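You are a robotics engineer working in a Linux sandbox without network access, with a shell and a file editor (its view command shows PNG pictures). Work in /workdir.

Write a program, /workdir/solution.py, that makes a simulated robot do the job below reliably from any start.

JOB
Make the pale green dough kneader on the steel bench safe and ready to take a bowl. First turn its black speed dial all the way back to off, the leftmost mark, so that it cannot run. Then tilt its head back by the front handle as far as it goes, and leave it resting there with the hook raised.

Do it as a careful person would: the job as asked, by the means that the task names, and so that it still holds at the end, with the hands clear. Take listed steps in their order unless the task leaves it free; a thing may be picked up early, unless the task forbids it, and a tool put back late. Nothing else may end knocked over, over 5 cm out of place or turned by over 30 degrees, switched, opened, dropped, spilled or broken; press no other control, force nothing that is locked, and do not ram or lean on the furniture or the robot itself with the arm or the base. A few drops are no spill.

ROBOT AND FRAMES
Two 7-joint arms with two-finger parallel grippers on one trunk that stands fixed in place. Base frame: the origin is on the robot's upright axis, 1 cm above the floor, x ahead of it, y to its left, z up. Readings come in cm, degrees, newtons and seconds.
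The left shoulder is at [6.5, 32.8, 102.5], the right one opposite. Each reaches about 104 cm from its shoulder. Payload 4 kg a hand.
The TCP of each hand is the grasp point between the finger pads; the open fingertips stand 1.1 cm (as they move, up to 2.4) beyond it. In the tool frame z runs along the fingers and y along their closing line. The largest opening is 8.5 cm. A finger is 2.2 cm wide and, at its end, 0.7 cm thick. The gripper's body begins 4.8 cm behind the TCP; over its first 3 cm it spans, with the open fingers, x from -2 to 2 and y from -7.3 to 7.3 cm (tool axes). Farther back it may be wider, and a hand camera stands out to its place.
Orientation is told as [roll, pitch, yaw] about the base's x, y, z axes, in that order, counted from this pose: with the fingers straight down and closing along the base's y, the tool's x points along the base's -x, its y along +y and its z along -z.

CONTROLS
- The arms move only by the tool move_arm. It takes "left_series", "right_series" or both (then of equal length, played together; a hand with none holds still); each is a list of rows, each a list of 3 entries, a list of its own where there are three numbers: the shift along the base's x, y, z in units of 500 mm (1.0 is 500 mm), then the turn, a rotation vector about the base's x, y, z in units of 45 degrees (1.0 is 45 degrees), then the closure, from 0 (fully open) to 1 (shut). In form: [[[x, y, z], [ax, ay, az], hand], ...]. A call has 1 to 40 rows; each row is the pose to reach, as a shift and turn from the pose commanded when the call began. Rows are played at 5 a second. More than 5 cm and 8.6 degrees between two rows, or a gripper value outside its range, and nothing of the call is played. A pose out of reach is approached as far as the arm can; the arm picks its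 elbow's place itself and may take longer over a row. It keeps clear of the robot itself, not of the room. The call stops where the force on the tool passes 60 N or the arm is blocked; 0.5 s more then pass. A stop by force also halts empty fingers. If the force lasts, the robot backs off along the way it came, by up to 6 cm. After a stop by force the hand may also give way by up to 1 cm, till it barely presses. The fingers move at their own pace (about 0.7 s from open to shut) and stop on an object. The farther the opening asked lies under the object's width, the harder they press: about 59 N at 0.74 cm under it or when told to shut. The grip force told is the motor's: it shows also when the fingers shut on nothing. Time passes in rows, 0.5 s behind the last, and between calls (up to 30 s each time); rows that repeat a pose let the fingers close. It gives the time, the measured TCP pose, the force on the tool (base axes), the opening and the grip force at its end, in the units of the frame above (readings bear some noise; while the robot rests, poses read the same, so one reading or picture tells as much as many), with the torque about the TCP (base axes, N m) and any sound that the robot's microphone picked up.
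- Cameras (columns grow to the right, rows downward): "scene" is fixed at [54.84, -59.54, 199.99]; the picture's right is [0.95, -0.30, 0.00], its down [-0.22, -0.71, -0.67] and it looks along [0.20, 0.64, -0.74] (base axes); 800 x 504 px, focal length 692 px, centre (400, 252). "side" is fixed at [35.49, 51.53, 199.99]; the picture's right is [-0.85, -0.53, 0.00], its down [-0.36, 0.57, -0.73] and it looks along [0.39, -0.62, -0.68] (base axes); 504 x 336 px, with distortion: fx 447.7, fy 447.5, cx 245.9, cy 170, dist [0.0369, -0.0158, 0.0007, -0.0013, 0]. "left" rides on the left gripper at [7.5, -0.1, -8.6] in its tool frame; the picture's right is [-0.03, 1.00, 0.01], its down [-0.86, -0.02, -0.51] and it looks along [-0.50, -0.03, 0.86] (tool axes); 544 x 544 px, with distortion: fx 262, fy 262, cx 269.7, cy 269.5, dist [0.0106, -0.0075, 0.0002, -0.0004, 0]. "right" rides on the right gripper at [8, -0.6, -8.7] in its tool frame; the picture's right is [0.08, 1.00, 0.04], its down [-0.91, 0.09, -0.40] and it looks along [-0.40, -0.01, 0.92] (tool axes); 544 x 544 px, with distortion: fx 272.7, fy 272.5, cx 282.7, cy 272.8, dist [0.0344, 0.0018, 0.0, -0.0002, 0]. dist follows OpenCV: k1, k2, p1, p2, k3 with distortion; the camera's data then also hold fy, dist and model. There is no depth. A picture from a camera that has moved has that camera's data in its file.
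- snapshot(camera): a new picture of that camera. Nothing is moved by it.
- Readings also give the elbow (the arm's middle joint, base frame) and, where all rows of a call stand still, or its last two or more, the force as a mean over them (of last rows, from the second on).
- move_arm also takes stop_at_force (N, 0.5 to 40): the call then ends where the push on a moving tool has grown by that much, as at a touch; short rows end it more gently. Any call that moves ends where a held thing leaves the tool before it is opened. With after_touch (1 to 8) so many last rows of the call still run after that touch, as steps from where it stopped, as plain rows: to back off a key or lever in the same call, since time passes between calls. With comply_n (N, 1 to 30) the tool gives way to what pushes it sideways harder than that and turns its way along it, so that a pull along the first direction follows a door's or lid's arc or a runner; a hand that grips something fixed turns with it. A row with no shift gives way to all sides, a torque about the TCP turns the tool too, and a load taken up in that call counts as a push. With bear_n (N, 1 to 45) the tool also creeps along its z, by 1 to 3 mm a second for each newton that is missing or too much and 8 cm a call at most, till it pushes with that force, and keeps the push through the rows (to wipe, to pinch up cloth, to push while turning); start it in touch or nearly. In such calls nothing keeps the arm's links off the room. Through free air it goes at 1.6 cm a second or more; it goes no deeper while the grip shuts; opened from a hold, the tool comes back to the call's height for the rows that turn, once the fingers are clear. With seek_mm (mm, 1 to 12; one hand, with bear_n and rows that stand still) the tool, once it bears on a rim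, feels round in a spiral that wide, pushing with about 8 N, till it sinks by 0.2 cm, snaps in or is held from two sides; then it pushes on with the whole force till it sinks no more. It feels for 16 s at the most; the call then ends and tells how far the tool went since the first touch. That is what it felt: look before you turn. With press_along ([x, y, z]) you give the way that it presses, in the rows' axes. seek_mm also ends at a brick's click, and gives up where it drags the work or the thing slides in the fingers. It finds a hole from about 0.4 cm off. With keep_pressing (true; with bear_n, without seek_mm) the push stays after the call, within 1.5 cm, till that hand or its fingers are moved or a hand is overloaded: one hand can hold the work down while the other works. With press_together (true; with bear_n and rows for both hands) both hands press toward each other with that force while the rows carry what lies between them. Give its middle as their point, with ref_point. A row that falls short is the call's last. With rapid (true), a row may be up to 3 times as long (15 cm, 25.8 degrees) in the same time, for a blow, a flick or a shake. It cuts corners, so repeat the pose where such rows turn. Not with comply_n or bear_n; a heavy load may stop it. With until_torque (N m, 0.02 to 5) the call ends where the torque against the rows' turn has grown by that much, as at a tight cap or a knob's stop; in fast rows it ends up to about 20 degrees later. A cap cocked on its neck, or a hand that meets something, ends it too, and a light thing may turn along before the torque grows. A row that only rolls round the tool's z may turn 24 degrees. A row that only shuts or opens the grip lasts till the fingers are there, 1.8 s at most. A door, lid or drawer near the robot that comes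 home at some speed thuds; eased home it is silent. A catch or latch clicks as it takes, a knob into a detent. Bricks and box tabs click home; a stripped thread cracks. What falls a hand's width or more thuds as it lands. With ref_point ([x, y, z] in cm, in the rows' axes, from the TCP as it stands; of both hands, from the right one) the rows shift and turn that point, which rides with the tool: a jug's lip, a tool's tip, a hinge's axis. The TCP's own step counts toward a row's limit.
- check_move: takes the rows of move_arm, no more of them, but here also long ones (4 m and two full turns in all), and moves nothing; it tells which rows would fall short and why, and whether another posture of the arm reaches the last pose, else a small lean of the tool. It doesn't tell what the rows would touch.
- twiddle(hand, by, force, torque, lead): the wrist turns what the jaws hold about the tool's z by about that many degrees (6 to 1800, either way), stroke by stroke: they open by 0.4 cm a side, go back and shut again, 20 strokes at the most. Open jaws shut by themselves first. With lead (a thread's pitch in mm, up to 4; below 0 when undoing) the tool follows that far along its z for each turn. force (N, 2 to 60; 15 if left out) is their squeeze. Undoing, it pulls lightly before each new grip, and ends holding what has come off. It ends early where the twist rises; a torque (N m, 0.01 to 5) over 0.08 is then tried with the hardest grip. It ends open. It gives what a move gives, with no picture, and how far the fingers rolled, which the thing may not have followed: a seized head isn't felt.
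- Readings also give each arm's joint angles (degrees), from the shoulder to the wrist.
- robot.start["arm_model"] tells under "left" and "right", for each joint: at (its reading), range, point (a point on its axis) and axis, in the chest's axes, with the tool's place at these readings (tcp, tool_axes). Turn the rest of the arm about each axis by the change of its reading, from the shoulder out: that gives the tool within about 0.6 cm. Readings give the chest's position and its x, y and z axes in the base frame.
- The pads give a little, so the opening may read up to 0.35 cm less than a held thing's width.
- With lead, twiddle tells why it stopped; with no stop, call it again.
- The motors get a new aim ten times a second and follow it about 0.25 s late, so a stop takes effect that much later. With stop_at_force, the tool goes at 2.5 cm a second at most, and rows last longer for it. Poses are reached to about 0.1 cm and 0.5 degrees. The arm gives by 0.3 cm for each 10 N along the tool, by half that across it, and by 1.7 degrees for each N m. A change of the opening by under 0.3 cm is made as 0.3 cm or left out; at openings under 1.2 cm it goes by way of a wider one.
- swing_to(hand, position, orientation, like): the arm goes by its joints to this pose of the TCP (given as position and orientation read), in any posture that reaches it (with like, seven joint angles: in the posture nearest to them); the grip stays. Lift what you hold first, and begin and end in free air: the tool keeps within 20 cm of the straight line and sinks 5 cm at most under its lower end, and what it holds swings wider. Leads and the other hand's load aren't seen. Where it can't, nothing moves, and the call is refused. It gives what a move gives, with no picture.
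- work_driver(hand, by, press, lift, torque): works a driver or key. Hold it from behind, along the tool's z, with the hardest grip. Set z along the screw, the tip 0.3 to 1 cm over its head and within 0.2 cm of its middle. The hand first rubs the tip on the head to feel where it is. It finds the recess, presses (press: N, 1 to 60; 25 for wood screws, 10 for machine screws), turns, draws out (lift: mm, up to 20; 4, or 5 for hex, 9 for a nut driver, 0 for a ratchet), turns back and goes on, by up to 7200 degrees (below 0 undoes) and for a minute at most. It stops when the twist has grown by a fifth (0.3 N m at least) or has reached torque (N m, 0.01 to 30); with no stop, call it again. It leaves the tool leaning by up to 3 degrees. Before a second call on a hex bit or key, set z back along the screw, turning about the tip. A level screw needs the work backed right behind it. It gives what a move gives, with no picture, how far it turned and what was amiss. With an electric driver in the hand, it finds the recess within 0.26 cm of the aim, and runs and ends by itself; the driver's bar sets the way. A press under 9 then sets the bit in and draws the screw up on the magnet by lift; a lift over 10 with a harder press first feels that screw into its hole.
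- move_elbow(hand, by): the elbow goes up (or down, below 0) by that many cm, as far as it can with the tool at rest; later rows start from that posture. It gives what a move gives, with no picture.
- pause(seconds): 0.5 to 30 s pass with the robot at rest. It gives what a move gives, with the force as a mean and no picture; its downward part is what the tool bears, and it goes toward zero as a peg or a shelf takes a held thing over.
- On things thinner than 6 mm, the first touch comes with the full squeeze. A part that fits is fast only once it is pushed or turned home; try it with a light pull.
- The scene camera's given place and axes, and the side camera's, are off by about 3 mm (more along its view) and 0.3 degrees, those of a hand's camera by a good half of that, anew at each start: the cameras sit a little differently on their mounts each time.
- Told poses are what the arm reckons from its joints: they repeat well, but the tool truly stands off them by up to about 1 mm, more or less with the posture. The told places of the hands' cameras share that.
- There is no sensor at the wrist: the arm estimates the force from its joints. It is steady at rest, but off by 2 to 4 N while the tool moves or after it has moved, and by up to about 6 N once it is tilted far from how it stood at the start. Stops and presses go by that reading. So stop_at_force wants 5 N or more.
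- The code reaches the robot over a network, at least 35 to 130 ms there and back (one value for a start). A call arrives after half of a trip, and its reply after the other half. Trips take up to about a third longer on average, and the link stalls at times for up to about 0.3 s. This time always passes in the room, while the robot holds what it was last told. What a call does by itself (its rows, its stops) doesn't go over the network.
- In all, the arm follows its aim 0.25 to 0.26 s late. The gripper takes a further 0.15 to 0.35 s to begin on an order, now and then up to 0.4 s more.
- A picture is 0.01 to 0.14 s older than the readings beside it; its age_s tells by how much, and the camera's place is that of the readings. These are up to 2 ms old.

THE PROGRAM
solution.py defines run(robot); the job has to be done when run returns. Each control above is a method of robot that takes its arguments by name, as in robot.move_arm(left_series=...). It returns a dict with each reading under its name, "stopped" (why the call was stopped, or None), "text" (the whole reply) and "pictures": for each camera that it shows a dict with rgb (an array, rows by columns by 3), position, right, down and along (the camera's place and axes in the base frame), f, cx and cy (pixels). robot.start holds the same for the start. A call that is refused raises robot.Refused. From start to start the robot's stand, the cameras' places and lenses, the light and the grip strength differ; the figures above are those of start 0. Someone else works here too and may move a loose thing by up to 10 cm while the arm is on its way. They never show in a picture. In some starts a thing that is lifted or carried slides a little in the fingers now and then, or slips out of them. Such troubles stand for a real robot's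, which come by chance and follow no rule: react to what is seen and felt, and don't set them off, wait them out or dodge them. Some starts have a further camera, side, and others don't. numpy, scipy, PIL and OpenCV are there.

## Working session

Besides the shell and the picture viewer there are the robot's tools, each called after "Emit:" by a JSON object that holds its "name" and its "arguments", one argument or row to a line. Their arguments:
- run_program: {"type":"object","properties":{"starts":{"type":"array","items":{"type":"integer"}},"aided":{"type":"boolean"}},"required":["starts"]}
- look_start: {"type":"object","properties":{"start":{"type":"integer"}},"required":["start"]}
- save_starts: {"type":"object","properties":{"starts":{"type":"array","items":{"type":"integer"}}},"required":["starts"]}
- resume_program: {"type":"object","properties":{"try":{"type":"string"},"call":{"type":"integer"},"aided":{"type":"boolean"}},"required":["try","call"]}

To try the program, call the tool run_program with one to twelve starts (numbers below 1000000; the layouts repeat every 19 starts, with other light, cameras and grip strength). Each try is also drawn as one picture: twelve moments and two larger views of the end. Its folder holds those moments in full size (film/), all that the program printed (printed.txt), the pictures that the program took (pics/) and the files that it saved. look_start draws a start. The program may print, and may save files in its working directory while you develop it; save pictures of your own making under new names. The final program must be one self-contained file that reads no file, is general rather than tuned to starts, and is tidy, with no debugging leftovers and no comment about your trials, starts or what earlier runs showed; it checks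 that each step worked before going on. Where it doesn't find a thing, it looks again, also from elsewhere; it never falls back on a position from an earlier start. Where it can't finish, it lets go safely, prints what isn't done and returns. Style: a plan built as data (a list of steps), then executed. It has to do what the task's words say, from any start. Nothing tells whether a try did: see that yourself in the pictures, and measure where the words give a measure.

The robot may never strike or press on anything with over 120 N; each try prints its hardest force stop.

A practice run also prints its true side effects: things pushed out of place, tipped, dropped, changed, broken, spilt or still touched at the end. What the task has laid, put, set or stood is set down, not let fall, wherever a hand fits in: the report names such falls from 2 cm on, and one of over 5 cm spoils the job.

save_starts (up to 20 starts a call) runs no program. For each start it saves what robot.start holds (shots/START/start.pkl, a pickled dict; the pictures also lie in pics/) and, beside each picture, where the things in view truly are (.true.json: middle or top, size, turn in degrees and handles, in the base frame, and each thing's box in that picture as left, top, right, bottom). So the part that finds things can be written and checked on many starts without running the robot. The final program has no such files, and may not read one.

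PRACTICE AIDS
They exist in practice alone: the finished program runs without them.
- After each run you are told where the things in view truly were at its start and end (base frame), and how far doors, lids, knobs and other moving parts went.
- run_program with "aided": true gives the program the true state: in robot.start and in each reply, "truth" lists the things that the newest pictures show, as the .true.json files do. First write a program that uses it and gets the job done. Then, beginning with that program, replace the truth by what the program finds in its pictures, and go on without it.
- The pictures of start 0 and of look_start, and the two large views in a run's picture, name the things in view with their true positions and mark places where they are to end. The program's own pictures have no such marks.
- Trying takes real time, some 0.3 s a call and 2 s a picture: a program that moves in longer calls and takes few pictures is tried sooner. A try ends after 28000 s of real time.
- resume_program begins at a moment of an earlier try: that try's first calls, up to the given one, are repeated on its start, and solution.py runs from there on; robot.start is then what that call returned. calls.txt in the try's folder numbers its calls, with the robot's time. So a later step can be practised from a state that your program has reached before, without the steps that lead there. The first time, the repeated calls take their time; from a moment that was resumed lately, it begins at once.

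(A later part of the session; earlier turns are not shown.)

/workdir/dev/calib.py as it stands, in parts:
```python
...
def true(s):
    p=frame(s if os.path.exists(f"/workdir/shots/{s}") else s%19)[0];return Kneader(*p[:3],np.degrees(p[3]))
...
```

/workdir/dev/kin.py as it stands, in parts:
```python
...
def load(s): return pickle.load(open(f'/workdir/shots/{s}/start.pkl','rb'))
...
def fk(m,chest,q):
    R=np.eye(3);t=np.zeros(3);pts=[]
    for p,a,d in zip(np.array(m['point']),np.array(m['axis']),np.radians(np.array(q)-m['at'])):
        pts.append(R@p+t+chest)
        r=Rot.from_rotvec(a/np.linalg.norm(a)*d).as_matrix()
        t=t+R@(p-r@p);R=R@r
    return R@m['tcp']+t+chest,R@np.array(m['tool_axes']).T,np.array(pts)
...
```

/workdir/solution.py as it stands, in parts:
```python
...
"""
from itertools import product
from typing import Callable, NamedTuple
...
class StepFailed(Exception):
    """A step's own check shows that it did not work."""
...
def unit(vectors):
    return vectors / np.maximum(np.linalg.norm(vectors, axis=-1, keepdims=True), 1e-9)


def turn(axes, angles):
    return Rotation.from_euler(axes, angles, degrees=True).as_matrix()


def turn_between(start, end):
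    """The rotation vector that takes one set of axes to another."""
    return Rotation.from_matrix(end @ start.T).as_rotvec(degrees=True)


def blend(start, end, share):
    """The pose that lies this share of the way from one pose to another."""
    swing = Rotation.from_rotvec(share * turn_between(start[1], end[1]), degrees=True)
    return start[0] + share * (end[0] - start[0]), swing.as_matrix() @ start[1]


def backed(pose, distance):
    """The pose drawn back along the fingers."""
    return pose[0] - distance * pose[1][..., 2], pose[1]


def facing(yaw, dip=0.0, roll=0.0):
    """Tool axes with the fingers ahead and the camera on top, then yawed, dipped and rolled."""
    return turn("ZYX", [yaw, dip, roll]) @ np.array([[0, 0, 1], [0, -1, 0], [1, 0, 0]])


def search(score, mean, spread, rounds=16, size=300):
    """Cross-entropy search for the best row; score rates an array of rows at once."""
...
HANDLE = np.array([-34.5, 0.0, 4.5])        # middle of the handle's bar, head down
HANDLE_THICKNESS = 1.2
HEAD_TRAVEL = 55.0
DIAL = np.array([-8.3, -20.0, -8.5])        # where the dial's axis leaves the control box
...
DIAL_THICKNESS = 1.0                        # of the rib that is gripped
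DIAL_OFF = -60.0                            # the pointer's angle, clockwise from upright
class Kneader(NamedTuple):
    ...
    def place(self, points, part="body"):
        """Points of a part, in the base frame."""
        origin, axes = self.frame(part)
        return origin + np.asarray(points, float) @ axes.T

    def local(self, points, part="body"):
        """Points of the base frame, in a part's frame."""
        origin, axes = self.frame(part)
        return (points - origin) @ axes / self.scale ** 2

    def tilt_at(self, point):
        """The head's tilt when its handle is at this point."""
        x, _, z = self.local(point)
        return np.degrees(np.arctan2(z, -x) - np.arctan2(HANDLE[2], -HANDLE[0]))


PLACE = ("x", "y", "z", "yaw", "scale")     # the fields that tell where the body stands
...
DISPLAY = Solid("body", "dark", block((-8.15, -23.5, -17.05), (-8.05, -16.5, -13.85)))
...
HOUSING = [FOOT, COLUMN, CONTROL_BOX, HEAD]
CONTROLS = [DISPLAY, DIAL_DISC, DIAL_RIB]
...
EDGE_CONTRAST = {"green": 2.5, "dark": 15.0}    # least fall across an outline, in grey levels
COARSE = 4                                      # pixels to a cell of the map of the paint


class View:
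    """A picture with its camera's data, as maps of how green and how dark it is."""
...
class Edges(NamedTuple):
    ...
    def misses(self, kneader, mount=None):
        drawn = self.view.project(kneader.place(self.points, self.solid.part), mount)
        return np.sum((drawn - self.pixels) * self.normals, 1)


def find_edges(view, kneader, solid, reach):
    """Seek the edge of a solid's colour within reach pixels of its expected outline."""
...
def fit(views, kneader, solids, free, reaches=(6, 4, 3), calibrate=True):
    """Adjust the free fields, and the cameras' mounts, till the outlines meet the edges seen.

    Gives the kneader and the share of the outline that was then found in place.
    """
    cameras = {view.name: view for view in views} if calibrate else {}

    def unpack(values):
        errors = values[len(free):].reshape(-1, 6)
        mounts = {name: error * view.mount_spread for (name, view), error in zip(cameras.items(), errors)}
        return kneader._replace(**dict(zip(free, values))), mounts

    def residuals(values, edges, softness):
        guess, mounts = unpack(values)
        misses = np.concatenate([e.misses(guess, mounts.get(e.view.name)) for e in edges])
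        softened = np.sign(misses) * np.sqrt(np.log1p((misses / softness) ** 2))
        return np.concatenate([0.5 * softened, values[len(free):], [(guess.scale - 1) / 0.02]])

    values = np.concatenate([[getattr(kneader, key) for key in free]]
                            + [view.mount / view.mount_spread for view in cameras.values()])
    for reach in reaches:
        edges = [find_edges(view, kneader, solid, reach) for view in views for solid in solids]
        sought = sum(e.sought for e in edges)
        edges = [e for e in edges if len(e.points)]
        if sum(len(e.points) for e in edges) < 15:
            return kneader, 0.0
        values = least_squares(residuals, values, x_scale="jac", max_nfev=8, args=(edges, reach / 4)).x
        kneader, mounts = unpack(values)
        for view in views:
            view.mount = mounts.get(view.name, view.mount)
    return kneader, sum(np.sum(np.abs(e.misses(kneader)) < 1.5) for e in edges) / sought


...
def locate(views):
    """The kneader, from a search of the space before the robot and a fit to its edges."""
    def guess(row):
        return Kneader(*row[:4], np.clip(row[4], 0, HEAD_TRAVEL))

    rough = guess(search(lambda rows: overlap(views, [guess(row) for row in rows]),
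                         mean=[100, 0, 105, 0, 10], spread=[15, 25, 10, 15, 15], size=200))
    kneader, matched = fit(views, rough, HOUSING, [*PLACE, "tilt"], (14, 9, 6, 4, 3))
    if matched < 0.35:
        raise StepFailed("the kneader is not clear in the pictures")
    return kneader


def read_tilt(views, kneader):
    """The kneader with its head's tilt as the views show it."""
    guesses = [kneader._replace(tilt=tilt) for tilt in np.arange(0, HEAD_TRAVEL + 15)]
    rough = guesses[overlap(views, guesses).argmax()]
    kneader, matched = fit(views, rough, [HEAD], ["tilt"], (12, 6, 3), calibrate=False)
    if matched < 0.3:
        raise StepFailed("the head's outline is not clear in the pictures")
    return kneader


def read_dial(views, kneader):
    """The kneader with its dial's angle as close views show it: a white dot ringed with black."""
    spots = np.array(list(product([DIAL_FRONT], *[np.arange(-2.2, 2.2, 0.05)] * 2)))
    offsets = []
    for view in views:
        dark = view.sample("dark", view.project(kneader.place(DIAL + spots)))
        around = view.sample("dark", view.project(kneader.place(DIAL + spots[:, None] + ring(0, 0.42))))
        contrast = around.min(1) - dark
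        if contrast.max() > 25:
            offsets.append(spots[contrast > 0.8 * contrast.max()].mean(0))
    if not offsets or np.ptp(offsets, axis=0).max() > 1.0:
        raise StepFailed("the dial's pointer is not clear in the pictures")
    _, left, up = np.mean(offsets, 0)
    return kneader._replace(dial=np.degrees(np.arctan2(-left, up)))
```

```bash
cd /workdir && python - <<'E'
s=open('solution.py').read()
a=s.index('def read_tilt(');b=s.index('def read_dial(')
s=s[:a]+s[b:]
s=s.replace("mean=[100, 0, 105, 0, 10], spread=[15, 25, 10, 15, 15]","mean=[100, 0, 105, 0, 25], spread=[15, 25, 10, 15, 30]")
s+='''

# ---------------------------------------------------------------- the arms

SIDES = {"left": 1, "right": -1}
FINGERS_DOWN = np.diag([-1.0, 1.0, -1.0])       # the tool's axes at orientation [0, 0, 0]
OPEN, NARROW, PINCH, SHUT = 0.0, 0.64, 0.92, 1.0
JOINT_TORQUE = np.array([39, 39, 39, 39, 9, 9, 9])
LINK_WEIGHT = np.array([0.0, 11.4, 11.4, 9.1, 6.7, 6.7, 20.1])
LINK_CENTRE = np.array([0.5, 0.48, 0.56, 0.36, 0.6, 0.27, 0.25])    # as a share of its length
ELBOW_UP = np.array([5.0, 15, 0, 125, 0, -30, 0])
ELBOW_OUT = np.array([-35.0, 60, -82, 95, 0, -20, -30])


class Arm:
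    """The kinematics and strength of one arm; postures are rows of seven joint angles."""

    def __init__(self, start, hand):
        model, chest = start["arm_model"][hand], np.array(start["chest axes"])
        self.rest, self.limits = np.array(model["at"]), np.array(model["range"])
        self.points = start["chest position"] + np.vstack([model["point"], model["tcp"]]) @ chest
        self.axes = unit(model["axis"] @ chest)
        self.tool = (model["tool_axes"] @ chest).T

    def chain(self, postures):
        """The joints' places with the TCP last, the joints' axes and the tool's axes."""
        turned = np.tile(np.eye(3), (len(postures), 1, 1))
        points, axes = [np.tile(self.points[0], (len(postures), 1))], []
        for axis, link, angles in zip(self.axes, np.diff(self.points, axis=0), (postures - self.rest).T):
            axes.append(turned @ axis)
            turned = turned @ Rotation.from_rotvec(np.outer(angles, axis), degrees=True).as_matrix()
            points.append(points[-1] + turned @ link)
        return np.stack(points, 1), np.stack(axes, 1), turned @ self.tool

    def follow(self, postures, pose, steps):
        """Reach for the pose with the least joint motion, as rows do; also gives what is missed."""
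        for _ in range(steps):
            points, axes, tool = self.chain(postures)
            rates = np.concatenate([np.cross(axes, points[:, 7:] - points[:, :7]) / 100, axes], 2)
            error = np.hstack([(pose[0] - points[:, 7]) / 100, np.cross(tool, pose[1], axis=-2).sum(2) / 2])
            weights = np.linalg.solve(rates.transpose(0, 2, 1) @ rates + 1e-5 * np.eye(6), error[..., None])
            change = np.degrees(rates @ weights)[..., 0]
            postures = postures + change / np.maximum(1, np.abs(change).max(1, keepdims=True) / 25)
        return postures, 100 * np.linalg.norm(error, axis=1)

    def strength(self, postures, point, direction):
        """The hardest push at the point that no joint is too weak for."""
        points, axes, _ = self.chain(postures)
        centres = points[:, :7] + LINK_CENTRE[:, None] * np.diff(points, axis=1)
        borne = np.triu(np.tile(LINK_WEIGHT, (7, 1)))
        levers = borne @ centres - borne.sum(1)[:, None] * points[:, :7]
        gravity = np.sum(axes * np.cross(levers, [0, 0, 1]), 2) / 100
        per_newton = np.sum(axes * np.cross(point - points[:, :7], direction), 2) / 100
        spare = JOINT_TORQUE - np.sign(per_newton) * gravity
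        return np.min(spare / np.maximum(np.abs(per_newton), 0.02), 1)


class Rig:
    """The robot's controls in terms of poses, with its latest readings."""

    def __init__(self, robot):
        self.robot, self.readings = robot, robot.start
        self.arms = {hand: Arm(robot.start, hand) for hand in SIDES}
        self.cameras = list(robot.start["pictures"])
        self.closure = dict.fromkeys(SIDES, OPEN)

    def pose(self, hand):
        return (np.array(self.readings[f"{hand}_position"], float),
                turn("xyz", self.readings[f"{hand}_orientation"]) @ FINGERS_DOWN)

    def play(self, paths, **options):
        """Lead each hand through its poses, the first being the present one; gives why it stopped."""
        series = {f"{hand}_series": [[((position - path[0][0]) / 50).tolist(),
                                      (turn_between(path[0][1], axes) / 45).tolist(),
                                      self.closure[hand]] for position, axes in path[1:]]
                  for hand, path in paths.items()}
        self.readings = self.robot.move_arm(**series, **options)
        return self.readings["stopped"]

    def move(self, goals, stride=3.0, **options):
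        """Take each hand straight to its pose, through free air."""
        ways = {hand: (self.pose(hand), goal) for hand, goal in goals.items()}
        rows = 1 + int(max(max(np.linalg.norm(end[0] - start[0]) / stride,
                               np.linalg.norm(turn_between(start[1], end[1])) / 7)
                           for start, end in ways.values()))
        paths = {hand: [blend(*way, k / rows) for k in range(rows + 1)] for hand, way in ways.items()}
        if self.play(paths, **options):
            raise StepFailed("a hand met something on its way")
        if any(np.linalg.norm(self.pose(hand)[0] - goal[0]) > 1.0 for hand, goal in goals.items()):
            raise StepFailed("a hand fell short of its place")

    def roll(self, hand, angle, stride, **options):
        """Roll a hand about its fingers, clockwise as seen from behind; gives why it stopped."""
        position, axes = self.pose(hand)
        angles = np.linspace(0, angle, 2 + int(abs(angle) / stride))
        return self.play({hand: [(position, axes @ turn("z", a)) for a in angles]}, **options)

    def swing(self, hand, pose, like):
        """Take a hand to its pose, in the posture that follows from the one given."""
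        posture = self.arms[hand].follow(like[None], pose, 20)[0][0]
        orientation = Rotation.from_matrix(pose[1] @ FINGERS_DOWN).as_euler("xyz", degrees=True)
        self.readings = self.robot.swing_to(hand=hand, position=pose[0].tolist(),
                                            orientation=orientation.tolist(), like=posture.tolist())
        if self.readings["stopped"]:
            raise StepFailed(f"the {hand} arm met something on its way")

    def grip(self, hands, closure):
        self.closure.update(dict.fromkeys(hands, closure))
        self.play({hand: [self.pose(hand)] * 5 for hand in hands})

    def look(self, cameras):
        self.readings = self.robot.pause(seconds=0.5)
        return [View(name, self.robot.snapshot(camera=name)["pictures"][name],
                     self.pose(name) if name in SIDES else None) for name in cameras]


# ---------------------------------------------------------------- planning the lift

GRIP_OFFSET = 1.9                   # from the middle of the bar, so that two hands fit
GRIP_DEPTH = 1.3                    # the bar lies this far beyond the TCP
KNOTS = np.linspace(0, HEAD_TRAVEL + 2, 4)      # tilts at which a hand's slant and dip are chosen
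SHARED_PUSH, LONE_PUSH = 33.0, 60.0             # strength sought for each of two hands, or for one


def handle_pose(kneader, hand, tilt, slants, dips):
    """The pose of a hand that holds the bar at this tilt, slanted in from its own side."""
    weights = [np.interp(tilt, KNOTS, row) for row in np.eye(len(KNOTS))]
    side, slant, dip = SIDES[hand], np.radians(slants @ weights), np.radians(dips @ weights)
    fingers = np.stack([np.cos(slant) * np.cos(dip), -side * np.sin(slant) * np.cos(dip), -np.sin(dip)], -1)
    closing = unit(np.cross([0, -side, 0], fingers))
    axes = turn("z", kneader.yaw) @ np.stack([np.cross(closing, fingers), closing, fingers], -1)
    bar = kneader._replace(tilt=tilt).place(HANDLE + [0, side * GRIP_OFFSET, 0], "head")
    return backed((bar, axes), GRIP_DEPTH)


class Hold(NamedTuple):
    """How a hand holds the handle through the lift, and the posture that its arm begins in."""
    slants: np.ndarray
    dips: np.ndarray
    posture: np.ndarray
    reaches: bool


def plan_hold(arm, hand, kneader, push):
    """The hold in which this arm comes nearest to that push all along the handle's arc."""
    swivels = np.array([[-0.3, 1, -0.8, 0, 0, 0, 1], [0, 0, 0, 0, 1, 0, -1]])    # of elbow and forearm

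    def excess(values, limit):
        return np.maximum(values - limit, 0)

    def rehearse(rows):
        slants, dips = rows[:, 2:6], rows[:, 6:]
        first, _ = arm.follow(ELBOW_OUT + rows[:, :2] @ swivels,
                              handle_pose(kneader, hand, kneader.tilt, slants, dips), 10)
        postures, strengths, faults = first, [], 0
        for tilt in np.linspace(kneader.tilt, KNOTS[-1], 15):
            pose, before = handle_pose(kneader, hand, tilt, slants, dips), postures
            postures, missed = arm.follow(before, pose, 3)
            bar = backed(pose, -GRIP_DEPTH)[0][0]
            onward = unit(np.cross(turn("z", kneader.yaw)[:, 1], bar - kneader[:3]))
            strengths.append(np.clip(arm.strength(postures, bar, onward), 1, push))
            faults += (20 * excess(missed, 0.1) + excess(16, postures[:, 3])
                       + excess(np.abs(postures), arm.limits[:, 1] - 15).sum(1)
                       + excess(np.abs(postures - before).max(1), 16))
        awkward = (excess(np.abs(slants - 36), 8).sum(1) + excess(KNOTS - dips, 69).sum(1)
                   + 0.03 * (np.abs(np.diff(slants)) + np.abs(np.diff(dips))).sum(1))
        weakest = np.mean(np.power(strengths, -12.0), 0) ** (-1 / 12)
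        return weakest - faults - awkward, faults, first

    best = search(lambda rows: rehearse(rows)[0], mean=[0, -20, 42, 40, 36, 30, 6, 2, -4, -10],
                  spread=[12, 25, 8, 8, 8, 8, 5, 5, 5, 5])
    _, faults, postures = rehearse(best[None])
    return Hold(best[2:6], best[6:], postures[0], faults[0] < 3)


def plan_holds(arms, kneader):
    """Holds for both hands if both can follow the handle to the top, else for the one that can."""
    holds = {hand: plan_hold(arm, hand, kneader, SHARED_PUSH) for hand, arm in arms.items()}
    able = [hand for hand, hold in holds.items() if hold.reaches]
    if not able:
        raise StepFailed("the handle's arc is out of reach")
    if len(able) == 1:
        return {hand: plan_hold(arms[hand], hand, kneader, LONE_PUSH) for hand in able}
    return holds


# ---------------------------------------------------------------- the steps

DIAL_HAND = "right"
DIAL_VIEW_GAP, DIAL_GRIP_GAP = 9.5, 3.6         # from the TCP to the control box
HANDLE_GAP = 20.0                               # a hand this far behind its hold is in free air
LOOKOUTS = [                                    # the left hand's place, yaw and dip; the right mirrors it
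    ((54, 25, 122), -20, 15),
    ((52, 38, 132), -30, 20),
    ((50, 18, 138), 0, 25),
]


class Job:
    """What the steps know and hand on to one another."""

    def __init__(self, robot):
        self.rig = Rig(robot)
        self.troubles = (StepFailed, robot.Refused)
        self.kneader = None
        self.views = []         # the pictures that the kneader is fitted to
        self.holds = {}         # by hand: its hold on the handle
        self.engaged = {}       # by hand: how far back its fingers are free of the work
        self.way_back = []      # goals that lead the hands away again, the last one first
        self.top = None         # the tilt at which the head's stop was felt

    def look(self, cameras):
        """New views, with what is known of their cameras' mounts."""
        mounts = {view.name: view.mount for view in self.views}
        views = self.rig.look(cameras)
        for view in views:
            view.mount = mounts.get(view.name, view.mount)
        return views

    def refine(self, views, solids, free):
        """Add nearer views to the fit, and check that they show the kneader where it is thought."""
        self.views += views
        self.kneader, _ = fit(self.views, self.kneader, solids, [*PLACE, free], (10, 6, 4, 3))
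        if matched_share(views, self.kneader, solids) < CLEAR_SHARE:
            raise StepFailed("from nearby, the kneader is not where it was seen")

    def go_in(self, goals):
        self.way_back.append({hand: self.rig.pose(hand) for hand in goals})
        self.rig.move(goals)

    def take_hold(self, goals, closure, thickness, gap):
        """Slip the fingers over a thing, close them and check that they hold it."""
        self.rig.grip(goals, NARROW)
        for hand, goal in goals.items():
            self.engaged[hand] = gap
            self.rig.move({hand: goal}, stride=0.5, stop_at_force=10)
        self.rig.grip(goals, closure)
        self.check_hold(thickness)

    def check_hold(self, thickness):
        for hand in self.engaged:
            if abs(self.rig.readings[f"{hand}_grip_width"] - thickness) > 0.5:
                raise StepFailed(f"the {hand} hand has no proper hold")

    def at_dial(self, gap, roll):
        return {DIAL_HAND: (self.kneader.place(DIAL - [gap, 0, 0]), facing(self.kneader.yaw, 0, roll))}

    def at_handle(self, tilt, gap=0.0):
        return {hand: backed(handle_pose(self.kneader, hand, tilt, hold.slants, hold.dips), gap)
                for hand, hold in self.holds.items()}

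    def lead_handle(self, start, end, stride):
        """Move the hands' aim along the handle's arc; gives why it stopped."""
        goals = [self.at_handle(tilt) for tilt in np.linspace(start, end, 2 + int(abs(end - start) / stride))]
        stopped = self.rig.play({hand: [goal[hand] for goal in goals] for hand in self.holds})
        self.check_hold(HANDLE_THICKNESS)
        return stopped

    def felt_tilt(self):
        return np.mean([self.kneader.tilt_at(backed(self.rig.pose(hand), -GRIP_DEPTH)[0])
                        for hand in self.holds])


def find_kneader(job):
    """Look with every camera, from one lookout after another, till the kneader is clear."""
    for (x, y, z), yaw, dip in LOOKOUTS:
        with suppress(*job.troubles):
            for hand, side in SIDES.items():
                job.rig.swing(hand, (np.array([x, side * y, z], float), facing(side * yaw, dip)), ELBOW_UP)
            job.views = job.rig.look(job.rig.cameras)
            job.kneader = locate(job.views)
            return
    raise StepFailed("the kneader is not seen from any lookout")


def inspect_dial(job):
    """Go down beside the head, and see from two sides where the dial is and how it is set."""
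    job.go_in({DIAL_HAND: (job.kneader.place(DIAL + [-40, -1, 16]), facing(job.kneader.yaw, 15))})
    job.go_in({DIAL_HAND: (job.kneader.place(DIAL + [-22, 0, 3.5]), facing(job.kneader.yaw, 5))})
    job.refine(job.look([DIAL_HAND]), HOUSING + [DISPLAY], "tilt")
    job.go_in(job.at_dial(DIAL_VIEW_GAP, 0))
    views = []
    for roll in (-60, 60):
        job.rig.move(job.at_dial(DIAL_VIEW_GAP, roll))
        views += job.look([DIAL_HAND])
    job.kneader, _ = fit(views, read_dial(views, job.kneader), CONTROLS, ["y", "z", "dial"],
                         (14, 8, 4), calibrate=False)
    job.refine(views, HOUSING + CONTROLS, "dial")


def grip_dial(job):
    job.rig.move(job.at_dial(DIAL_VIEW_GAP - 2, job.kneader.dial))
    job.take_hold(job.at_dial(DIAL_GRIP_GAP, job.kneader.dial), PINCH, DIAL_THICKNESS,
                  DIAL_VIEW_GAP - DIAL_GRIP_GAP)


def turn_dial(job):
    """Turn the dial to just short of OFF, then slowly on till its stop is felt."""
    if job.rig.roll(DIAL_HAND, min(DIAL_OFF + 10 - job.kneader.dial, 0), stride=8):
        raise StepFailed("the dial does not turn freely")
    if not job.rig.roll(DIAL_HAND, -22, stride=1, until_torque=0.6):
        raise StepFailed("the dial's stop was not felt")


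def check_dial(job):
    views = job.look([DIAL_HAND])
    job.rig.move(job.at_dial(DIAL_VIEW_GAP, 0))
    job.kneader = read_dial(views + job.look([DIAL_HAND]), job.kneader)
    if abs(job.kneader.dial - DIAL_OFF) > 6:
        raise StepFailed(f"the dial stands {job.kneader.dial - DIAL_OFF:.0f} degrees from OFF")


def inspect_handle(job):
    """Take up the planned postures before the handle, and see it from nearby."""
    job.holds = plan_holds(job.rig.arms, job.kneader)
    for hand, pose in job.at_handle(job.kneader.tilt, HANDLE_GAP).items():
        job.rig.swing(hand, pose, job.holds[hand].posture)
    job.refine(job.look(job.holds), HOUSING, "tilt")
    job.engaged = dict.fromkeys(job.holds, HANDLE_GAP - 8)
    job.rig.move(job.at_handle(job.kneader.tilt, 8))
    job.refine(job.look(job.holds), HOUSING, "tilt")


def grip_handle(job):
    job.rig.move(job.at_handle(job.kneader.tilt, 5))
    job.take_hold(job.at_handle(job.kneader.tilt), SHUT, HANDLE_THICKNESS, HANDLE_GAP)


def tilt_head(job):
    """Lead the handle up its arc, the last of it in small steps till the head goes no farther."""
    aim = job.kneader.tilt
    for short_of_top, stride in ((40, 1.0), (25, 1.0), (10, 1.0), (2, 0.5)):
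        advance = HEAD_TRAVEL - short_of_top - job.felt_tilt()
        if advance > 0:
            if job.lead_handle(aim, aim + advance, stride):
                raise StepFailed(f"the head sticks at {job.felt_tilt():.0f} degrees")
            aim += advance

    felt = [job.felt_tilt()]
    while len(felt) < 3 or felt[-1] - felt[-3] > 0.12:
        if felt[-1] > HEAD_TRAVEL + 8:
            raise StepFailed("the head's stop was not felt")
        stopped = job.lead_handle(aim, aim + 0.25, 0.1)
        felt.append(job.felt_tilt())
        aim = felt[-1] if stopped else aim + 0.25
        if stopped:
            break
    job.top = max(felt)
    job.lead_handle(aim, felt[-1], 0.5)


def check_head(job):
    find_kneader(job)
    if job.kneader.tilt < HEAD_TRAVEL - 2:
        raise StepFailed(f"the head rests at only {job.kneader.tilt:.0f} degrees")


def let_go(job):
    """Open whichever hands are at the work, and draw them straight back."""
    if job.engaged:
        job.rig.grip(job.engaged, NARROW)
        job.rig.move({hand: backed(job.rig.pose(hand), gap) for hand, gap in job.engaged.items()}, stride=1.2)
        job.rig.grip(job.engaged, OPEN)
        job.engaged = {}


def withdraw(job):
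    """Let go, and take the hands out by the way they came."""
    let_go(job)
    while job.way_back:
        job.rig.move(job.way_back[-1])
        job.way_back.pop()


# ---------------------------------------------------------------- the plan

class Step(NamedTuple):
    """A part of the job; its actions are begun anew when one of them fails."""
    goal: str
    actions: list[Callable]
    tries: int = 3


PLAN = [
    Step("turn the speed dial to OFF",
         [find_kneader, inspect_dial, grip_dial, turn_dial, let_go, check_dial, withdraw]),
    Step("tilt the head back to its stop",
         [find_kneader, inspect_handle, grip_handle, tilt_head, withdraw, check_head]),
]


def carry_out(step, job):
    """Whether the step worked within its tries."""
    for _ in range(step.tries):
        try:
            withdraw(job)
            for action in step.actions:
                action(job)
            return True
        except job.troubles as trouble:
            print(f"Could not {step.goal}: {trouble}.")
    return False


def run(robot):
    job = Job(robot)
    for number, step in enumerate(PLAN):
        if not carry_out(step, job):
            with suppress(*job.troubles):
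                withdraw(job)
            print("Not done:", "; ".join(left.goal for left in PLAN[number:]))
            return
        print("Done:", step.goal)
'''
s=s.replace('from itertools import product','from contextlib import suppress\nfrom itertools import product')
# fit gives only the kneader; the matched share is its own function
s=s.replace('''till the outlines meet the edges seen.

    Gives the kneader and the share of the outline that was then found in place.
    """''','''till the outlines meet the edges seen."""''')
s=s.replace('''        sought = sum(e.sought for e in edges)
''','').replace('''            return kneader, 0.0
''','''            break
''').replace('''    return kneader, sum(np.sum(np.abs(e.misses(kneader)) < 1.5) for e in edges) / sought
''','''    return kneader


def matched_share(views, kneader, solids):
    """How much of the expected outline the views show in its place."""
    edges = [find_edges(view, kneader, solid, 4) for view in views for solid in solids]
    return sum(np.sum(np.abs(e.misses(kneader)) < 1.5) for e in edges) / max(sum(e.sought for e in edges), 30)
''')
s=s.replace('kneader, _ = fit','kneader = fit').replace('''kneader, matched = fit(views, rough, HOUSING, [*PLACE, "tilt"], (14, 9, 6, 4, 3))
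    if matched < 0.35:''','''kneader = fit(views, rough, HOUSING, [*PLACE, "tilt"], (14, 9, 6, 4, 3))
    if matched_share(views, kneader, HOUSING) < CLEAR_SHARE:''')
s=s.replace('''["y", "z", "dial"],
                         (14''','''["y", "z", "dial"],
                      (14''')
s=s.replace('''map of the paint
''','''map of the paint
CLEAR_SHARE = 0.3                               # of the outline, found where a true fit puts it
''')
open('solution.py','w').write(s)
E
python -c "import solution" && python --version && cd dev && cat > p1.py <<'E'
from calib import *
import time
def sim(arm,hand,k,h):
    q=h.posture[None];st=[];el=[]
    for t in np.linspace(k.tilt,57,20):
        pose=handle_pose(k,hand,t,h.slants,h.dips);q,e=arm.follow(q,pose,4);bar=backed(pose,-1.3)[0]
        st.append(arm.strength(q,bar,unit(np.cross(turn('z',k.yaw)[:,1],bar-k[:3])))[0]);el.append(arm.chain(q)[0][0,3])
    return min(st),q[0],e[0],np.array(el)
if __name__=='__main__':
  for s in range(19):
    st=load(s);arms={h:Arm(st,h) for h in SIDES};k=true(s);t=time.time();hs=plan_holds(arms,k);t=time.time()-t
    for hand,h in hs.items():
        arm=arms[hand];m,q,e,el=sim(arm,hand,k,h);sd=SIDES[hand]
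        stage=backed(handle_pose(k,hand,0,h.slants,h.dips),20);qs,_=arm.follow(h.posture[None],stage,20)
        qq=qs
        for d in np.linspace(20,0,21):qq,_=arm.follow(qq,backed(stage,d-20),2)
        (x,y,z),yaw,dip=LOOKOUTS[0];ql,_=arm.follow(ELBOW_UP[None],(np.array([x,sd*y,z]),facing(sd*yaw,dip)),20)
        P=k.local(arm.chain(np.linspace(ql[0],qs[0],20))[0][:,7])
        print(s,hand[0],h.slants.round().astype(int),h.dips.round().astype(int),'F',round(m),'q4',round(q[3]),round(qs[0,3]),'drift',np.abs(qq[0]-h.posture).max().round(1),'elz',el[:,2].min().round(),'swing x',P[:,0].max().round(),'y',np.abs(P[:,1]).min().round())
  print(t,ql.round(),arm.limits[:,1])
E
python p1.py
```

```text
Python 3.13.15
0 l [40 40 40 40] [-7 -7 -7 -7] F 33 q4 24 136 drift 0.1 elz 107.0 swing x -51.0 y 4.0
0 r [41 41 41 41] [-10 -10 -10 -10] F 34 q4 25 135 drift 0.1 elz 106.0 swing x -50.0 y 5.0
1 l [42 38 31 31] [14  1 -5 -9] F 58 q4 44 119 drift 0.2 elz 127.0 swing x -46.0 y 15.0
2 l [37 37 36 32] [-12 -12 -12 -12] F 33 q4 17 133 drift 0.3 elz 112.0 swing x -51.0 y 5.0
2 r [36 36 36 36] [-11 -10 -11 -11] F 33 q4 20 137 drift 0.4 elz 115.0 swing x -51.0 y 5.0
3 l [34 33 30 25] [ -2  -2  -3 -15] F 32 q4 16 130 drift 0.6 elz 119.0 swing x -52.0 y 6.0
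3 r [42 42 41 30] [ -2  -1  -1 -12] F 32 q4 16 127 drift 0.5 elz 117.0 swing x -50.0 y 9.0
4 l [41 41 41 41] [-4 -4 -4 -4] F 34 q4 40 139 drift 0.0 elz 107.0 swing x -49.0 y 4.0
4 r [41 41 41 39] [-10 -10 -10 -11] F 33 q4 18 134 drift 0.3 elz 111.0 swing x -50.0 y 8.0
5 l [42 42 42 42] [-9 -9 -8 -8] F 34 q4 35 137 drift 0.1 elz 107.0 swing x -50.0 y 3.0
5 r [43 37 32 28] [ -1  -1  -1 -17] F 32 q4 15 124 drift 0.6 elz 119.0 swing x -50.0 y 12.0
6 l [38 38 38 38] [-5 -5 -5 -5] F 33 q4 29 137 drift 0.2 elz 109.0 swing x -51.0 y 3.0
6 r [37 43 34 27] [  8   2   5 -12] F 28 q4 17 125 drift 0.2 elz 112.0 swing x -51.0 y 5.0
7 l [32 32 32 32] [-9 -9 -9 -9] F 34 q4 20 137 drift 0.3 elz 113.0 swing x -52.0 y 3.0
7 r [43 41 41 37] [ -7  -8  -9 -11] F 32 q4 16 130 drift 0.3 elz 112.0 swing x -50.0 y 8.0
8 l [36 35 35 32] [-10 -10 -10 -12] F 32 q4 17 133 drift 0.3 elz 113.0 swing x -51.0 y 7.0
8 r [44 44 44 43] [-7 -7 -7 -7] F 33 q4 37 139 drift 0.1 elz 108.0 swing x -50.0 y 5.0
9 l [41 40 28 28] [ 12   3  -6 -10] F 52 q4 38 115 drift 0.3 elz 125.0 swing x -48.0 y 13.0
10 l [41 39 32 27] [ -2  -2  -3 -15] F 32 q4 16 124 drift 0.4 elz 115.0 swing x -51.0 y 9.0
10 r [38 37 37 34] [ -9 -10 -11 -12] F 32 q4 16 132 drift 0.3 elz 111.0 swing x -51.0 y 5.0
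11 l [40 40 40 40] [-9 -9 -9 -9] F 33 q4 24 136 drift 0.1 elz 108.0 swing x -51.0 y 3.0
11 r [40 39 30 27] [ -2  -2  -2 -17] F 32 q4 15 126 drift 0.6 elz 119.0 swing x -51.0 y 10.0
12 l [41 39 31 31] [14  3 -6 -9] F 58 q4 43 116 drift 1.5 elz 127.0 swing x -46.0 y 13.0
13 l [31 31 31 26] [ -6  -7  -7 -13] F 33 q4 16 134 drift 0.4 elz 118.0 swing x -53.0 y 5.0
13 r [41 40 40 39] [-10 -10 -10 -10] F 33 q4 29 138 drift 0.3 elz 114.0 swing x -50.0 y 6.0
14 l [35 35 35 35] [-8 -8 -8 -8] F 35 q4 22 136 drift 0.2 elz 111.0 swing x -52.0 y 3.0
14 r [42 39 39 39] [-9 -9 -9 -9] F 33 q4 28 137 drift 0.3 elz 114.0 swing x -50.0 y 7.0
15 l [39 39 39 39] [-9 -9 -9 -9] F 33 q4 28 138 drift 0.2 elz 110.0 swing x -51.0 y 4.0
15 r [40 40 33 28] [ -3  -3  -3 -16] F 32 q4 16 127 drift 0.5 elz 117.0 swing x -51.0 y 9.0
16 l [40 34 30 30] [15  3 -3 -8] F 58 q4 43 117 drift 1.4 elz 127.0 swing x -47.0 y 11.0
17 l [33 33 33 29] [-10 -10 -10 -12] F 33 q4 17 134 drift 0.4 elz 115.0 swing x -52.0 y 5.0
17 r [44 44 44 44] [-12 -12 -12 -12] F 33 q4 31 137 drift 0.1 elz 107.0 swing x -50.0 y 5.0
18 l [32 31 31 30] [-12 -12 -12 -12] F 34 q4 19 136 drift 0.4 elz 114.0 swing x -52.0 y 2.0
18 r [41 41 41 37] [-11 -11 -11 -12] F 33 q4 16 133 drift 0.3 elz 112.0 swing x -50.0 y 6.0
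1.8270680904388428 [[  3. -12.   8. 127.  70. -25. -60.]] [175. 126. 175. 145. 175. 117. 175.]
```

```bash
cd /workdir/dev && grep -h -E "^(swing|go)" ../runs/006_start8/log.txt ../runs/006_start10/log.txt 2>/dev/null | sed -E 's/f=\[.*f=[0-9.]+//' | awk 'NR<=6' ; cat > p2.py <<'E'
from calib import *
def path(arm,q,poses):
    out=[];P,_,T=arm.chain(q);cur=(P[0,7],T[0])
    for g in poses:
        n=1+int(max(np.linalg.norm(g[0]-cur[0])/3,np.linalg.norm(turn_between(cur[1],g[1]))/7))
        for i in range(1,n+1):q,e=arm.follow(q,blend(cur,g,i/n),3);out.append(q[0])
        cur=g
    return np.array(out)
for seed in ([5,15,0,125,0,-30,0],[-5,25,-20,125,0,-30,0],[-15,35,-35,125,0,-30,20],[-25,45,-50,125,0,-30,30]):
  print(seed)
  for s in (8,13,3,4,6,9):
    st=load(s);arm=Arm(st,'right');k=true(s);sd=-1
    (x,y,z),yaw,dip=LOOKOUTS[0];lo=(np.array([x,sd*y,z]),facing(sd*yaw,dip));ql,_=arm.follow(np.array([seed],float),lo,20)
    D=lambda g,r:(k.place(DIAL-[g,0,0]),facing(k.yaw,0,r))
    Q=path(arm,ql,[(k.place(DIAL+[-40,-1,16]),facing(k.yaw,15)),(k.place(DIAL+[-22,0,3.5]),facing(k.yaw,5)),D(9.5,0),D(9.5,-60),D(9.5,60),D(3.6,60)])
    print(s,round(k.y),ql[0].round(),Q[-1].round(),'maxstep',np.abs(np.diff(Q,axis=0)).max().round(),'min|q6|',np.abs(Q[:,5]).min().round(),'q4max',Q[:,3].max().round(),arm.chain(Q[-1:])[0][0,3].round())
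E
python p2.py
```

```text
swing 10.0  [60.5, 16.6, 120.9] [-25.0, 15.1, 0.1]  [14, 0, 6, 119, 51, -21, -44] 
swing 20.0  [59.1, -28.7, 119.9] [19.6, 14.9, -0.2]  [8, -2, 21, 124, 67, -33, -53] 
go 22.5  [75.4, -27.5, 104.0] [-6.4, 5.2, 0.1]  [35, 42, 33, 116, -16, -54, -14] 
go 24.9  [88.3, -29.0, 100.4] [-6.6, 0.0, -60.0]  [38, 67, 55, 92, -15, -44, 20] 
go 29.2  [88.2, -29.0, 100.4] [-6.8, 0.2, 59.9]  [12, 55, 7, 91, -18, -55, -55] 
go 30.9  [90.3, -29.3, 100.4] [-6.8, 0.2, 60.0]  [11, 56, 7, 86, -18, -52, -54] 
[5, 15, 0, 125, 0, -30, 0]
8 -11 [  3. -12.   8. 127.  70. -25. -60.] [-166.  -60. -162.   79.  -16.  -46.  -64.] maxstep 38.0 min|q6| 17.0 q4max 130.0 [ 41. -22. 123.]
13 -6 [  3. -12.   8. 127.  71. -25. -60.] [-164.  -62. -166.   70.  -25.  -41.  -54.] maxstep 43.0 min|q6| 16.0 q4max 128.0 [ 41. -21. 122.]
3 -1 [  3. -12.   8. 127.  71. -25. -60.] [ -7.  80. -59.  57.  -9. -48.   4.] maxstep 48.0 min|q6| 17.0 q4max 127.0 [ 47. -39. 111.]
4 12 [  3. -12.   8. 127.  71. -25. -60.] [ -3.  81. -64.  62.  -6. -53.   7.] maxstep 39.0 min|q6| 17.0 q4max 128.0 [ 47. -36. 109.]
6 10 [  3. -12.   8. 127.  70. -25. -60.] [ -2.  81. -64.  58.  -8. -50.   8.] maxstep 42.0 min|q6| 16.0 q4max 128.0 [ 47. -35. 110.]
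9 12 [  3. -12.   8. 127.  71. -25. -60.] [  4.  82. -59.  49. -12. -47.   7.] maxstep 34.0 min|q6| 16.0 q4max 127.0 [ 47. -31. 109.]
[-5, 25, -20, 125, 0, -30, 0]
8 -11 [-19. -11. -10. 127.  73. -30. -64.] [-164.  -61. -159.   79.  -16.  -45.  -67.] maxstep 31.0 min|q6| 18.0 q4max 130.0 [ 41. -21. 123.]
13 -6 [-19. -11. -10. 127.  73. -30. -64.] [-158.  -64. -154.   70.  -25.  -37.  -63.] maxstep 37.0 min|q6| 11.0 q4max 128.0 [ 40. -17. 121.]
3 -1 [-19. -11. -10. 127.  73. -30. -64.] [ -9.  82. -66.  57.  -6. -49.   9.] maxstep 58.0 min|q6| 17.0 q4max 127.0 [ 47. -40. 109.]
4 12 [-19. -11. -10. 127.  73. -30. -64.] [-154.  -66. -164.   64.  -24.  -37.  -56.] maxstep 35.0 min|q6| 18.0 q4max 128.0 [ 40. -15. 119.]
6 10 [-19. -11. -10. 127.  73. -30. -64.] [-157.  -67. -166.   59.  -26.  -35.  -51.] maxstep 42.0 min|q6| 16.0 q4max 127.0 [ 41. -16. 119.]
9 12 [-19. -11. -10. 127.  73. -30. -64.] [-155.  -71. -163.   50.  -37.  -30.  -44.] maxstep 50.0 min|q6| 12.0 q4max 127.0 [ 41. -14. 116.]
[-15, 35, -35, 125, 0, -30, 20]
8 -11 [-56. -14. -38. 126.  76. -42. -70.] [-152.  -68. -133.   78.  -15.  -39.  -92.] maxstep 16.0 min|q6| 20.0 q4max 130.0 [ 40. -13. 118.]
13 -6 [-56. -14. -38. 126.  76. -42. -70.] [-146.  -72. -124.   70.  -21.  -29.  -94.] maxstep 18.0 min|q6| 11.0 q4max 127.0 [ 39.  -9. 115.]
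3 -1 [-56. -14. -38. 126.  76. -42. -70.] [-152.  -73. -135.   58.  -24.  -26.  -82.] maxstep 23.0 min|q6| 15.0 q4max 126.0 [ 41. -13. 114.]
4 12 [-56. -14. -38. 126.  76. -42. -70.] [-141.  -74. -128.   63.  -23.  -28.  -90.] maxstep 16.0 min|q6| 16.0 q4max 127.0 [ 36.  -6. 113.]
6 10 [-56. -14. -38. 126.  76. -42. -70.] [-143.  -75. -127.   58.  -25.  -24.  -88.] maxstep 17.0 min|q6| 13.0 q4max 126.0 [ 38.  -7. 113.]
9 12 [-56. -14. -38. 126.  76. -42. -70.] [-141.  -81. -115.   49.  -37.  -14.  -89.] maxstep 14.0 min|q6| 9.0 q4max 126.0 [ 38.  -6. 108.]
[-25, 45, -50, 125, 0, -30, 30]
8 -11 [-112.   22. -124.  126.   11.   -7.    7.] [-185.  -61. -197.   80.  -13.  -53.  -37.] maxstep 22.0 min|q6| 13.0 q4max 131.0 [ 43. -34. 123.]
13 -6 [-112.   22. -124.  126.   11.   -7.    8.] [-180.  -63. -200.   71.  -20.  -50.  -29.] maxstep 26.0 min|q6| 13.0 q4max 128.0 [ 43. -31. 122.]
3 -1 [-112.   22. -124.  126.   11.   -7.    8.] [-171.  -67. -183.   59.  -22.  -38.  -40.] maxstep 21.0 min|q6| 14.0 q4max 126.0 [ 44. -25. 119.]
4 12 [-112.   22. -124.  126.   11.   -7.    8.] [-167.  -66. -191.   64.  -20.  -44.  -35.] maxstep 19.0 min|q6| 13.0 q4max 128.0 [ 43. -22. 120.]
6 10 [-112.   22. -124.  126.   11.   -7.    8.] [-167.  -67. -190.   60.  -23.  -41.  -33.] maxstep 20.0 min|q6| 13.0 q4max 127.0 [ 43. -23. 119.]
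9 12 [-112.   22. -124.  126.   11.   -7.    8.] [-163.  -70. -186.   51.  -30.  -37.  -29.] maxstep 16.0 min|q6| 12.0 q4max 126.0 [ 43. -20. 117.]
```

```bash
cd /workdir/dev && sed -i 's/^for seed in .*/for seed in ([-75,25,-75,127,30,-10,10],[-70,40,-80,127,0,-15,45]):/' p2.py && python p2.py && cat > p3.py <<'E'
from calib import *
import kin
st=load(0);arm=Arm(st,'left');m=st['arm_model']['left'];c=np.array(st['chest position'])
for pos,yaw,dip in (((54,25,122),-20,15),((56,27,118),-15,10),((56,30,118),-10,10)):
  print(pos,yaw,dip)
  for q3 in (-20,-40,-60,-80,-100):
    def f(q):
        a,b,_=kin.fk(m,c,q);return np.r_[a-pos,turn_between(b,facing(yaw,dip)),(q[2]-q3)]
    q=least_squares(f,[q3*.7,30,q3,125,0,-30,20]).x
    print(q.round(),arm.chain(q[None])[0][0,3].round())
E
python p3.py
```

```text
[-75, 25, -75, 127, 30, -10, 10]
8 -11 [-114.   21. -124.  126.   22.   -8.   -3.] [-189.  -62. -205.   80.  -12.  -54.  -30.] maxstep 25.0 min|q6| 14.0 q4max 131.0 [ 43. -37. 122.]
13 -6 [-114.   21. -124.  126.   22.   -8.   -3.] [-184.  -65. -208.   72.  -18.  -52.  -22.] maxstep 29.0 min|q6| 13.0 q4max 128.0 [ 44. -34. 121.]
3 -1 [-114.   21. -124.  126.   22.   -8.   -3.] [-173.  -67. -190.   59.  -21.  -40.  -35.] maxstep 25.0 min|q6| 14.0 q4max 126.0 [ 44. -27. 119.]
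4 12 [-114.   21. -124.  126.   22.   -8.   -3.] [-170.  -67. -199.   65.  -18.  -46.  -29.] maxstep 23.0 min|q6| 13.0 q4max 128.0 [ 44. -25. 119.]
6 10 [-114.   21. -124.  126.   22.   -8.   -3.] [-171.  -67. -198.   60.  -21.  -42.  -27.] maxstep 24.0 min|q6| 13.0 q4max 127.0 [ 44. -25. 119.]
9 12 [-114.   21. -124.  126.   22.   -8.   -3.] [-166.  -71. -194.   51.  -28.  -39.  -24.] maxstep 19.0 min|q6| 12.0 q4max 126.0 [ 44. -21. 116.]
[-70, 40, -80, 127, 0, -15, 45]
8 -11 [-108.   23. -122.  126.  -14.   -8.   33.] [-173.  -59. -176.   79.  -15.  -49.  -53.] maxstep 14.0 min|q6| 15.0 q4max 131.0 [ 42. -27. 124.]
13 -6 [-108.   24. -122.  126.  -14.   -8.   33.] [-171.  -61. -180.   71.  -23.  -45.  -43.] maxstep 17.0 min|q6| 15.0 q4max 127.0 [ 42. -25. 123.]
3 -1 [-108.   24. -122.  126.  -14.   -8.   33.] [-164.  -67. -168.   59.  -24.  -35.  -51.] maxstep 12.0 min|q6| 15.0 q4max 126.0 [ 43. -21. 119.]
4 12 [-108.   24. -122.  126.  -14.   -8.   33.] [-159.  -65. -173.   64.  -23.  -40.  -48.] maxstep 13.0 min|q6| 14.0 q4max 127.0 [ 41. -17. 120.]
6 10 [-108.   24. -122.  126.  -14.   -8.   33.] [-160.  -66. -173.   59.  -26.  -36.  -45.] maxstep 13.0 min|q6| 14.0 q4max 127.0 [ 42. -18. 119.]
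9 12 [-108.   24. -122.  126.  -14.   -8.   33.] [-157.  -70. -170.   50.  -35.  -32.  -39.] maxstep 10.0 min|q6| 13.0 q4max 126.0 [ 42. -16. 116.]
(54, 25, 122) -20 15
[-32. -12. -20. 127.  74. -34. -66.] [ -2.  29. 144.]
[-60. -15. -40. 126.  76. -43. -71.] [ -0.  24. 143.]
[-97. -26. -60. 126.  74. -66. -75.] [  7.  14. 140.]
[-98.  -8. -80. 125.  66. -45. -57.] [  6.  26. 144.]
[ -98.   14. -101.  126.   43.  -19.  -23.] [  3.  42. 143.]
(56, 27, 118) -15 10
[-27.  -3. -20. 135.  37. -38. -28.] [  3.  32. 144.]
[-49.  -4. -40. 135.  40. -39. -31.] [  4.  31. 144.]
[-72.  -5. -60. 134.  43. -42. -35.] [  4.  29. 144.]
[-95.  -8. -80. 134.  46. -46. -38.] [  6.  27. 144.]
[ -95.   15. -100.  134.   14.  -30.    4.] [  4.  43. 143.]
(56, 30, 118) -10 10
[-29.  -4. -20. 136.  32. -36. -25.] [  3.  32. 144.]
[-51.  -5. -40. 135.  36. -38. -29.] [  3.  31. 144.]
[-75.  -7. -60. 135.  41. -41. -36.] [  4.  28. 144.]
[-97.  -8. -80. 135.  41. -45. -35.] [  6.  27. 144.]
[ -97.   15. -100.  135.    7.  -32.   10.] [  4.  43. 143.]
```

```bash
cd /workdir/dev && cat > p2.py <<'E'
from calib import *
def path(arm,q,poses):
    out=[];P,_,T=arm.chain(q);cur=(P[0,7],T[0])
    for g in poses:
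        n=1+int(max(np.linalg.norm(g[0]-cur[0])/3,np.linalg.norm(turn_between(cur[1],g[1]))/7))
        for i in range(1,n+1):q,e=arm.follow(q,blend(cur,g,i/n),3);out.append(q[0])
        cur=g
    return np.array(out)
LO=[((55,25,122),-20,8),((53,38,132),-28,12),((52,17,136),-10,15)]
if __name__=='__main__':
 for seed in ([-35,60,-82,95,0,-20,-30],[-30,50,-70,95,0,-30,-35]):
  print(seed)
  for s in (8,13,3,4,6,9,16):
   for (x,y,z),yaw,dip in LO if s in(8,16) else LO[:1]:
    st=load(s);arm=Arm(st,'right');k=true(s);sd=-1
    lo=(np.array([x,sd*y,z]),facing(sd*yaw,dip));ql=path(arm,np.array([seed],float),[lo])[-1:]
    D=lambda g,r:(k.place(DIAL-[g,0,0]),facing(k.yaw,0,r))
    Q=path(arm,ql,[(k.place(DIAL+[-40,-1,16]),facing(k.yaw,8)),(k.place(DIAL+[-22,0,3.5]),facing(k.yaw,5)),D(9.5,0),D(9.5,-60),D(9.5,60),D(3.6,60),D(3.6,-70)])
    print(s,round(k.y),ql[0].round(),Q[-1].round(),'step',np.abs(np.diff(Q,axis=0)).max().round(),'q6',Q[:,5].min().round(),Q[:,5].max().round(),'q4',Q[:,3].max().round(),'q2',Q[:,1].min().round(),arm.chain(Q[-1:])[0][0,3].round())
E
python p2.py
```

```text
[-35, 60, -82, 95, 0, -20, -30]
8 -11 [-106.   19. -114.  131.   22.  -24.   -2.] [-147.  -74. -119.   78.  -12.  -36.   22.] step 17.0 q6 -57.0 -29.0 q4 136.0 q2 -74.0 [ 39.  -9. 113.]
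8 -11 [-100.   51. -124.  104.   33.   29.    9.] [-156.  -65. -143.   78.  -16.  -42.   49.] step 22.0 q6 -62.0 16.0 q4 136.0 q2 -65.0 [ 40. -16. 120.]
8 -11 [-159.   16. -183.  104.   38.   22.  -40.] [-320.  102. -252.   81.    9.  -33.  -49.] step 23.0 q6 -50.0 17.0 q4 137.0 q2 17.0 [38. -8. 93.]
13 -6 [-106.   19. -114.  131.   22.  -23.   -2.] [-145.  -74. -121.   69.  -20.  -28.   31.] step 21.0 q6 -52.0 -28.0 q4 132.0 q2 -74.0 [ 38.  -9. 114.]
3 -1 [-107.   19. -114.  131.   22.  -23.   -2.] [-146.  -83. -107.   57.  -14.  -20.   12.] step 13.0 q6 -43.0 -20.0 q4 131.0 q2 -83.0 [ 40.  -8. 107.]
4 12 [-106.   19. -114.  131.   22.  -23.   -2.] [-137.  -80. -114.   62.  -19.  -24.   23.] step 14.0 q6 -48.0 -24.0 q4 132.0 q2 -80.0 [ 35.  -4. 109.]
6 10 [-107.   19. -114.  131.   22.  -24.   -2.] [-140.  -80. -113.   58.  -19.  -20.   22.] step 14.0 q6 -45.0 -20.0 q4 132.0 q2 -80.0 [ 37.  -5. 109.]
9 12 [-106.   19. -114.  131.   22.  -23.   -2.] [-141.  -83. -110.   49.  -33.  -13.   33.] step 12.0 q6 -40.0 -13.0 q4 131.0 q2 -83.0 [ 37.  -5. 107.]
16 20 [-106.   19. -114.  131.   22.  -23.   -2.] [-142.  -88. -100.   36.  -32.   -6.   22.] step 12.0 q6 -33.0 -6.0 q4 131.0 q2 -88.0 [ 38.  -6. 104.]
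16 20 [-100.   51. -124.  104.   33.   29.    9.] [-143.  -86. -107.   36.  -42.   -8.   39.] step 12.0 q6 -34.0 21.0 q4 123.0 q2 -86.0 [ 39.  -6. 105.]
16 20 [-159.   16. -183.  104.   38.   22.  -40.] [-319.   94. -259.   39.   37.   -5.  -68.] step 34.0 q6 -34.0 17.0 q4 117.0 q2 13.0 [38. -6. 99.]
[-30, 50, -70, 95, 0, -30, -35]
8 -11 [-113.   15. -116.  131.   32.  -26.  -13.] [-148.  -72. -124.   78.  -14.  -37.   28.] step 20.0 q6 -58.0 -30.0 q4 136.0 q2 -72.0 [ 39. -11. 115.]
8 -11 [ -97.   54. -127.  104.   42.   31.    1.] [-160.  -63. -150.   78.  -16.  -43.   55.] step 24.0 q6 -63.0 18.0 q4 136.0 q2 -63.0 [ 41. -18. 121.]
8 -11 [-168.   17. -189.  104.   28.   20.  -32.] [-319.   97. -261.   81.    4.  -32.  -35.] step 16.0 q6 -49.0 15.0 q4 137.0 q2 18.0 [38. -6. 97.]
13 -6 [-113.   15. -116.  131.   32.  -26.  -13.] [-147.  -72. -126.   70.  -22.  -29.   38.] step 24.0 q6 -53.0 -29.0 q4 133.0 q2 -72.0 [ 39. -10. 115.]
3 -1 [-113.   15. -116.  131.   32.  -26.  -13.] [-147.  -80. -114.   57.  -18.  -21.   22.] step 18.0 q6 -45.0 -21.0 q4 131.0 q2 -80.0 [ 40.  -9. 109.]
4 12 [-113.   15. -116.  131.   32.  -26.  -13.] [-139.  -77. -121.   63.  -21.  -26.   31.] step 17.0 q6 -50.0 -26.0 q4 133.0 q2 -77.0 [ 36.  -5. 111.]
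6 10 [-113.   15. -116.  131.   32.  -26.  -13.] [-141.  -78. -119.   58.  -22.  -22.   31.] step 17.0 q6 -46.0 -22.0 q4 132.0 q2 -78.0 [ 37.  -6. 111.]
9 12 [-113.   15. -116.  131.   32.  -26.  -13.] [-142.  -81. -118.   49.  -38.  -15.   45.] step 15.0 q6 -43.0 -15.0 q4 131.0 q2 -81.0 [ 38.  -6. 109.]
16 20 [-113.   15. -116.  131.   32.  -26.  -13.] [-143.  -85. -109.   36.  -44.   -8.   43.] step 12.0 q6 -35.0 -8.0 q4 131.0 q2 -85.0 [ 39.  -7. 105.]
16 20 [ -97.   54. -127.  104.   42.   31.    1.] [-144.  -83. -117.   36.  -48.  -10.   54.] step 13.0 q6 -37.0 23.0 q4 123.0 q2 -83.0 [ 39.  -7. 107.]
16 20 [-168.   17. -189.  104.   28.   20.  -32.] [-318.   92. -264.   39.   22.   -5.  -48.] step 20.0 q6 -30.0 15.0 q4 117.0 q2 15.0 [ 38.  -6. 100.]
```

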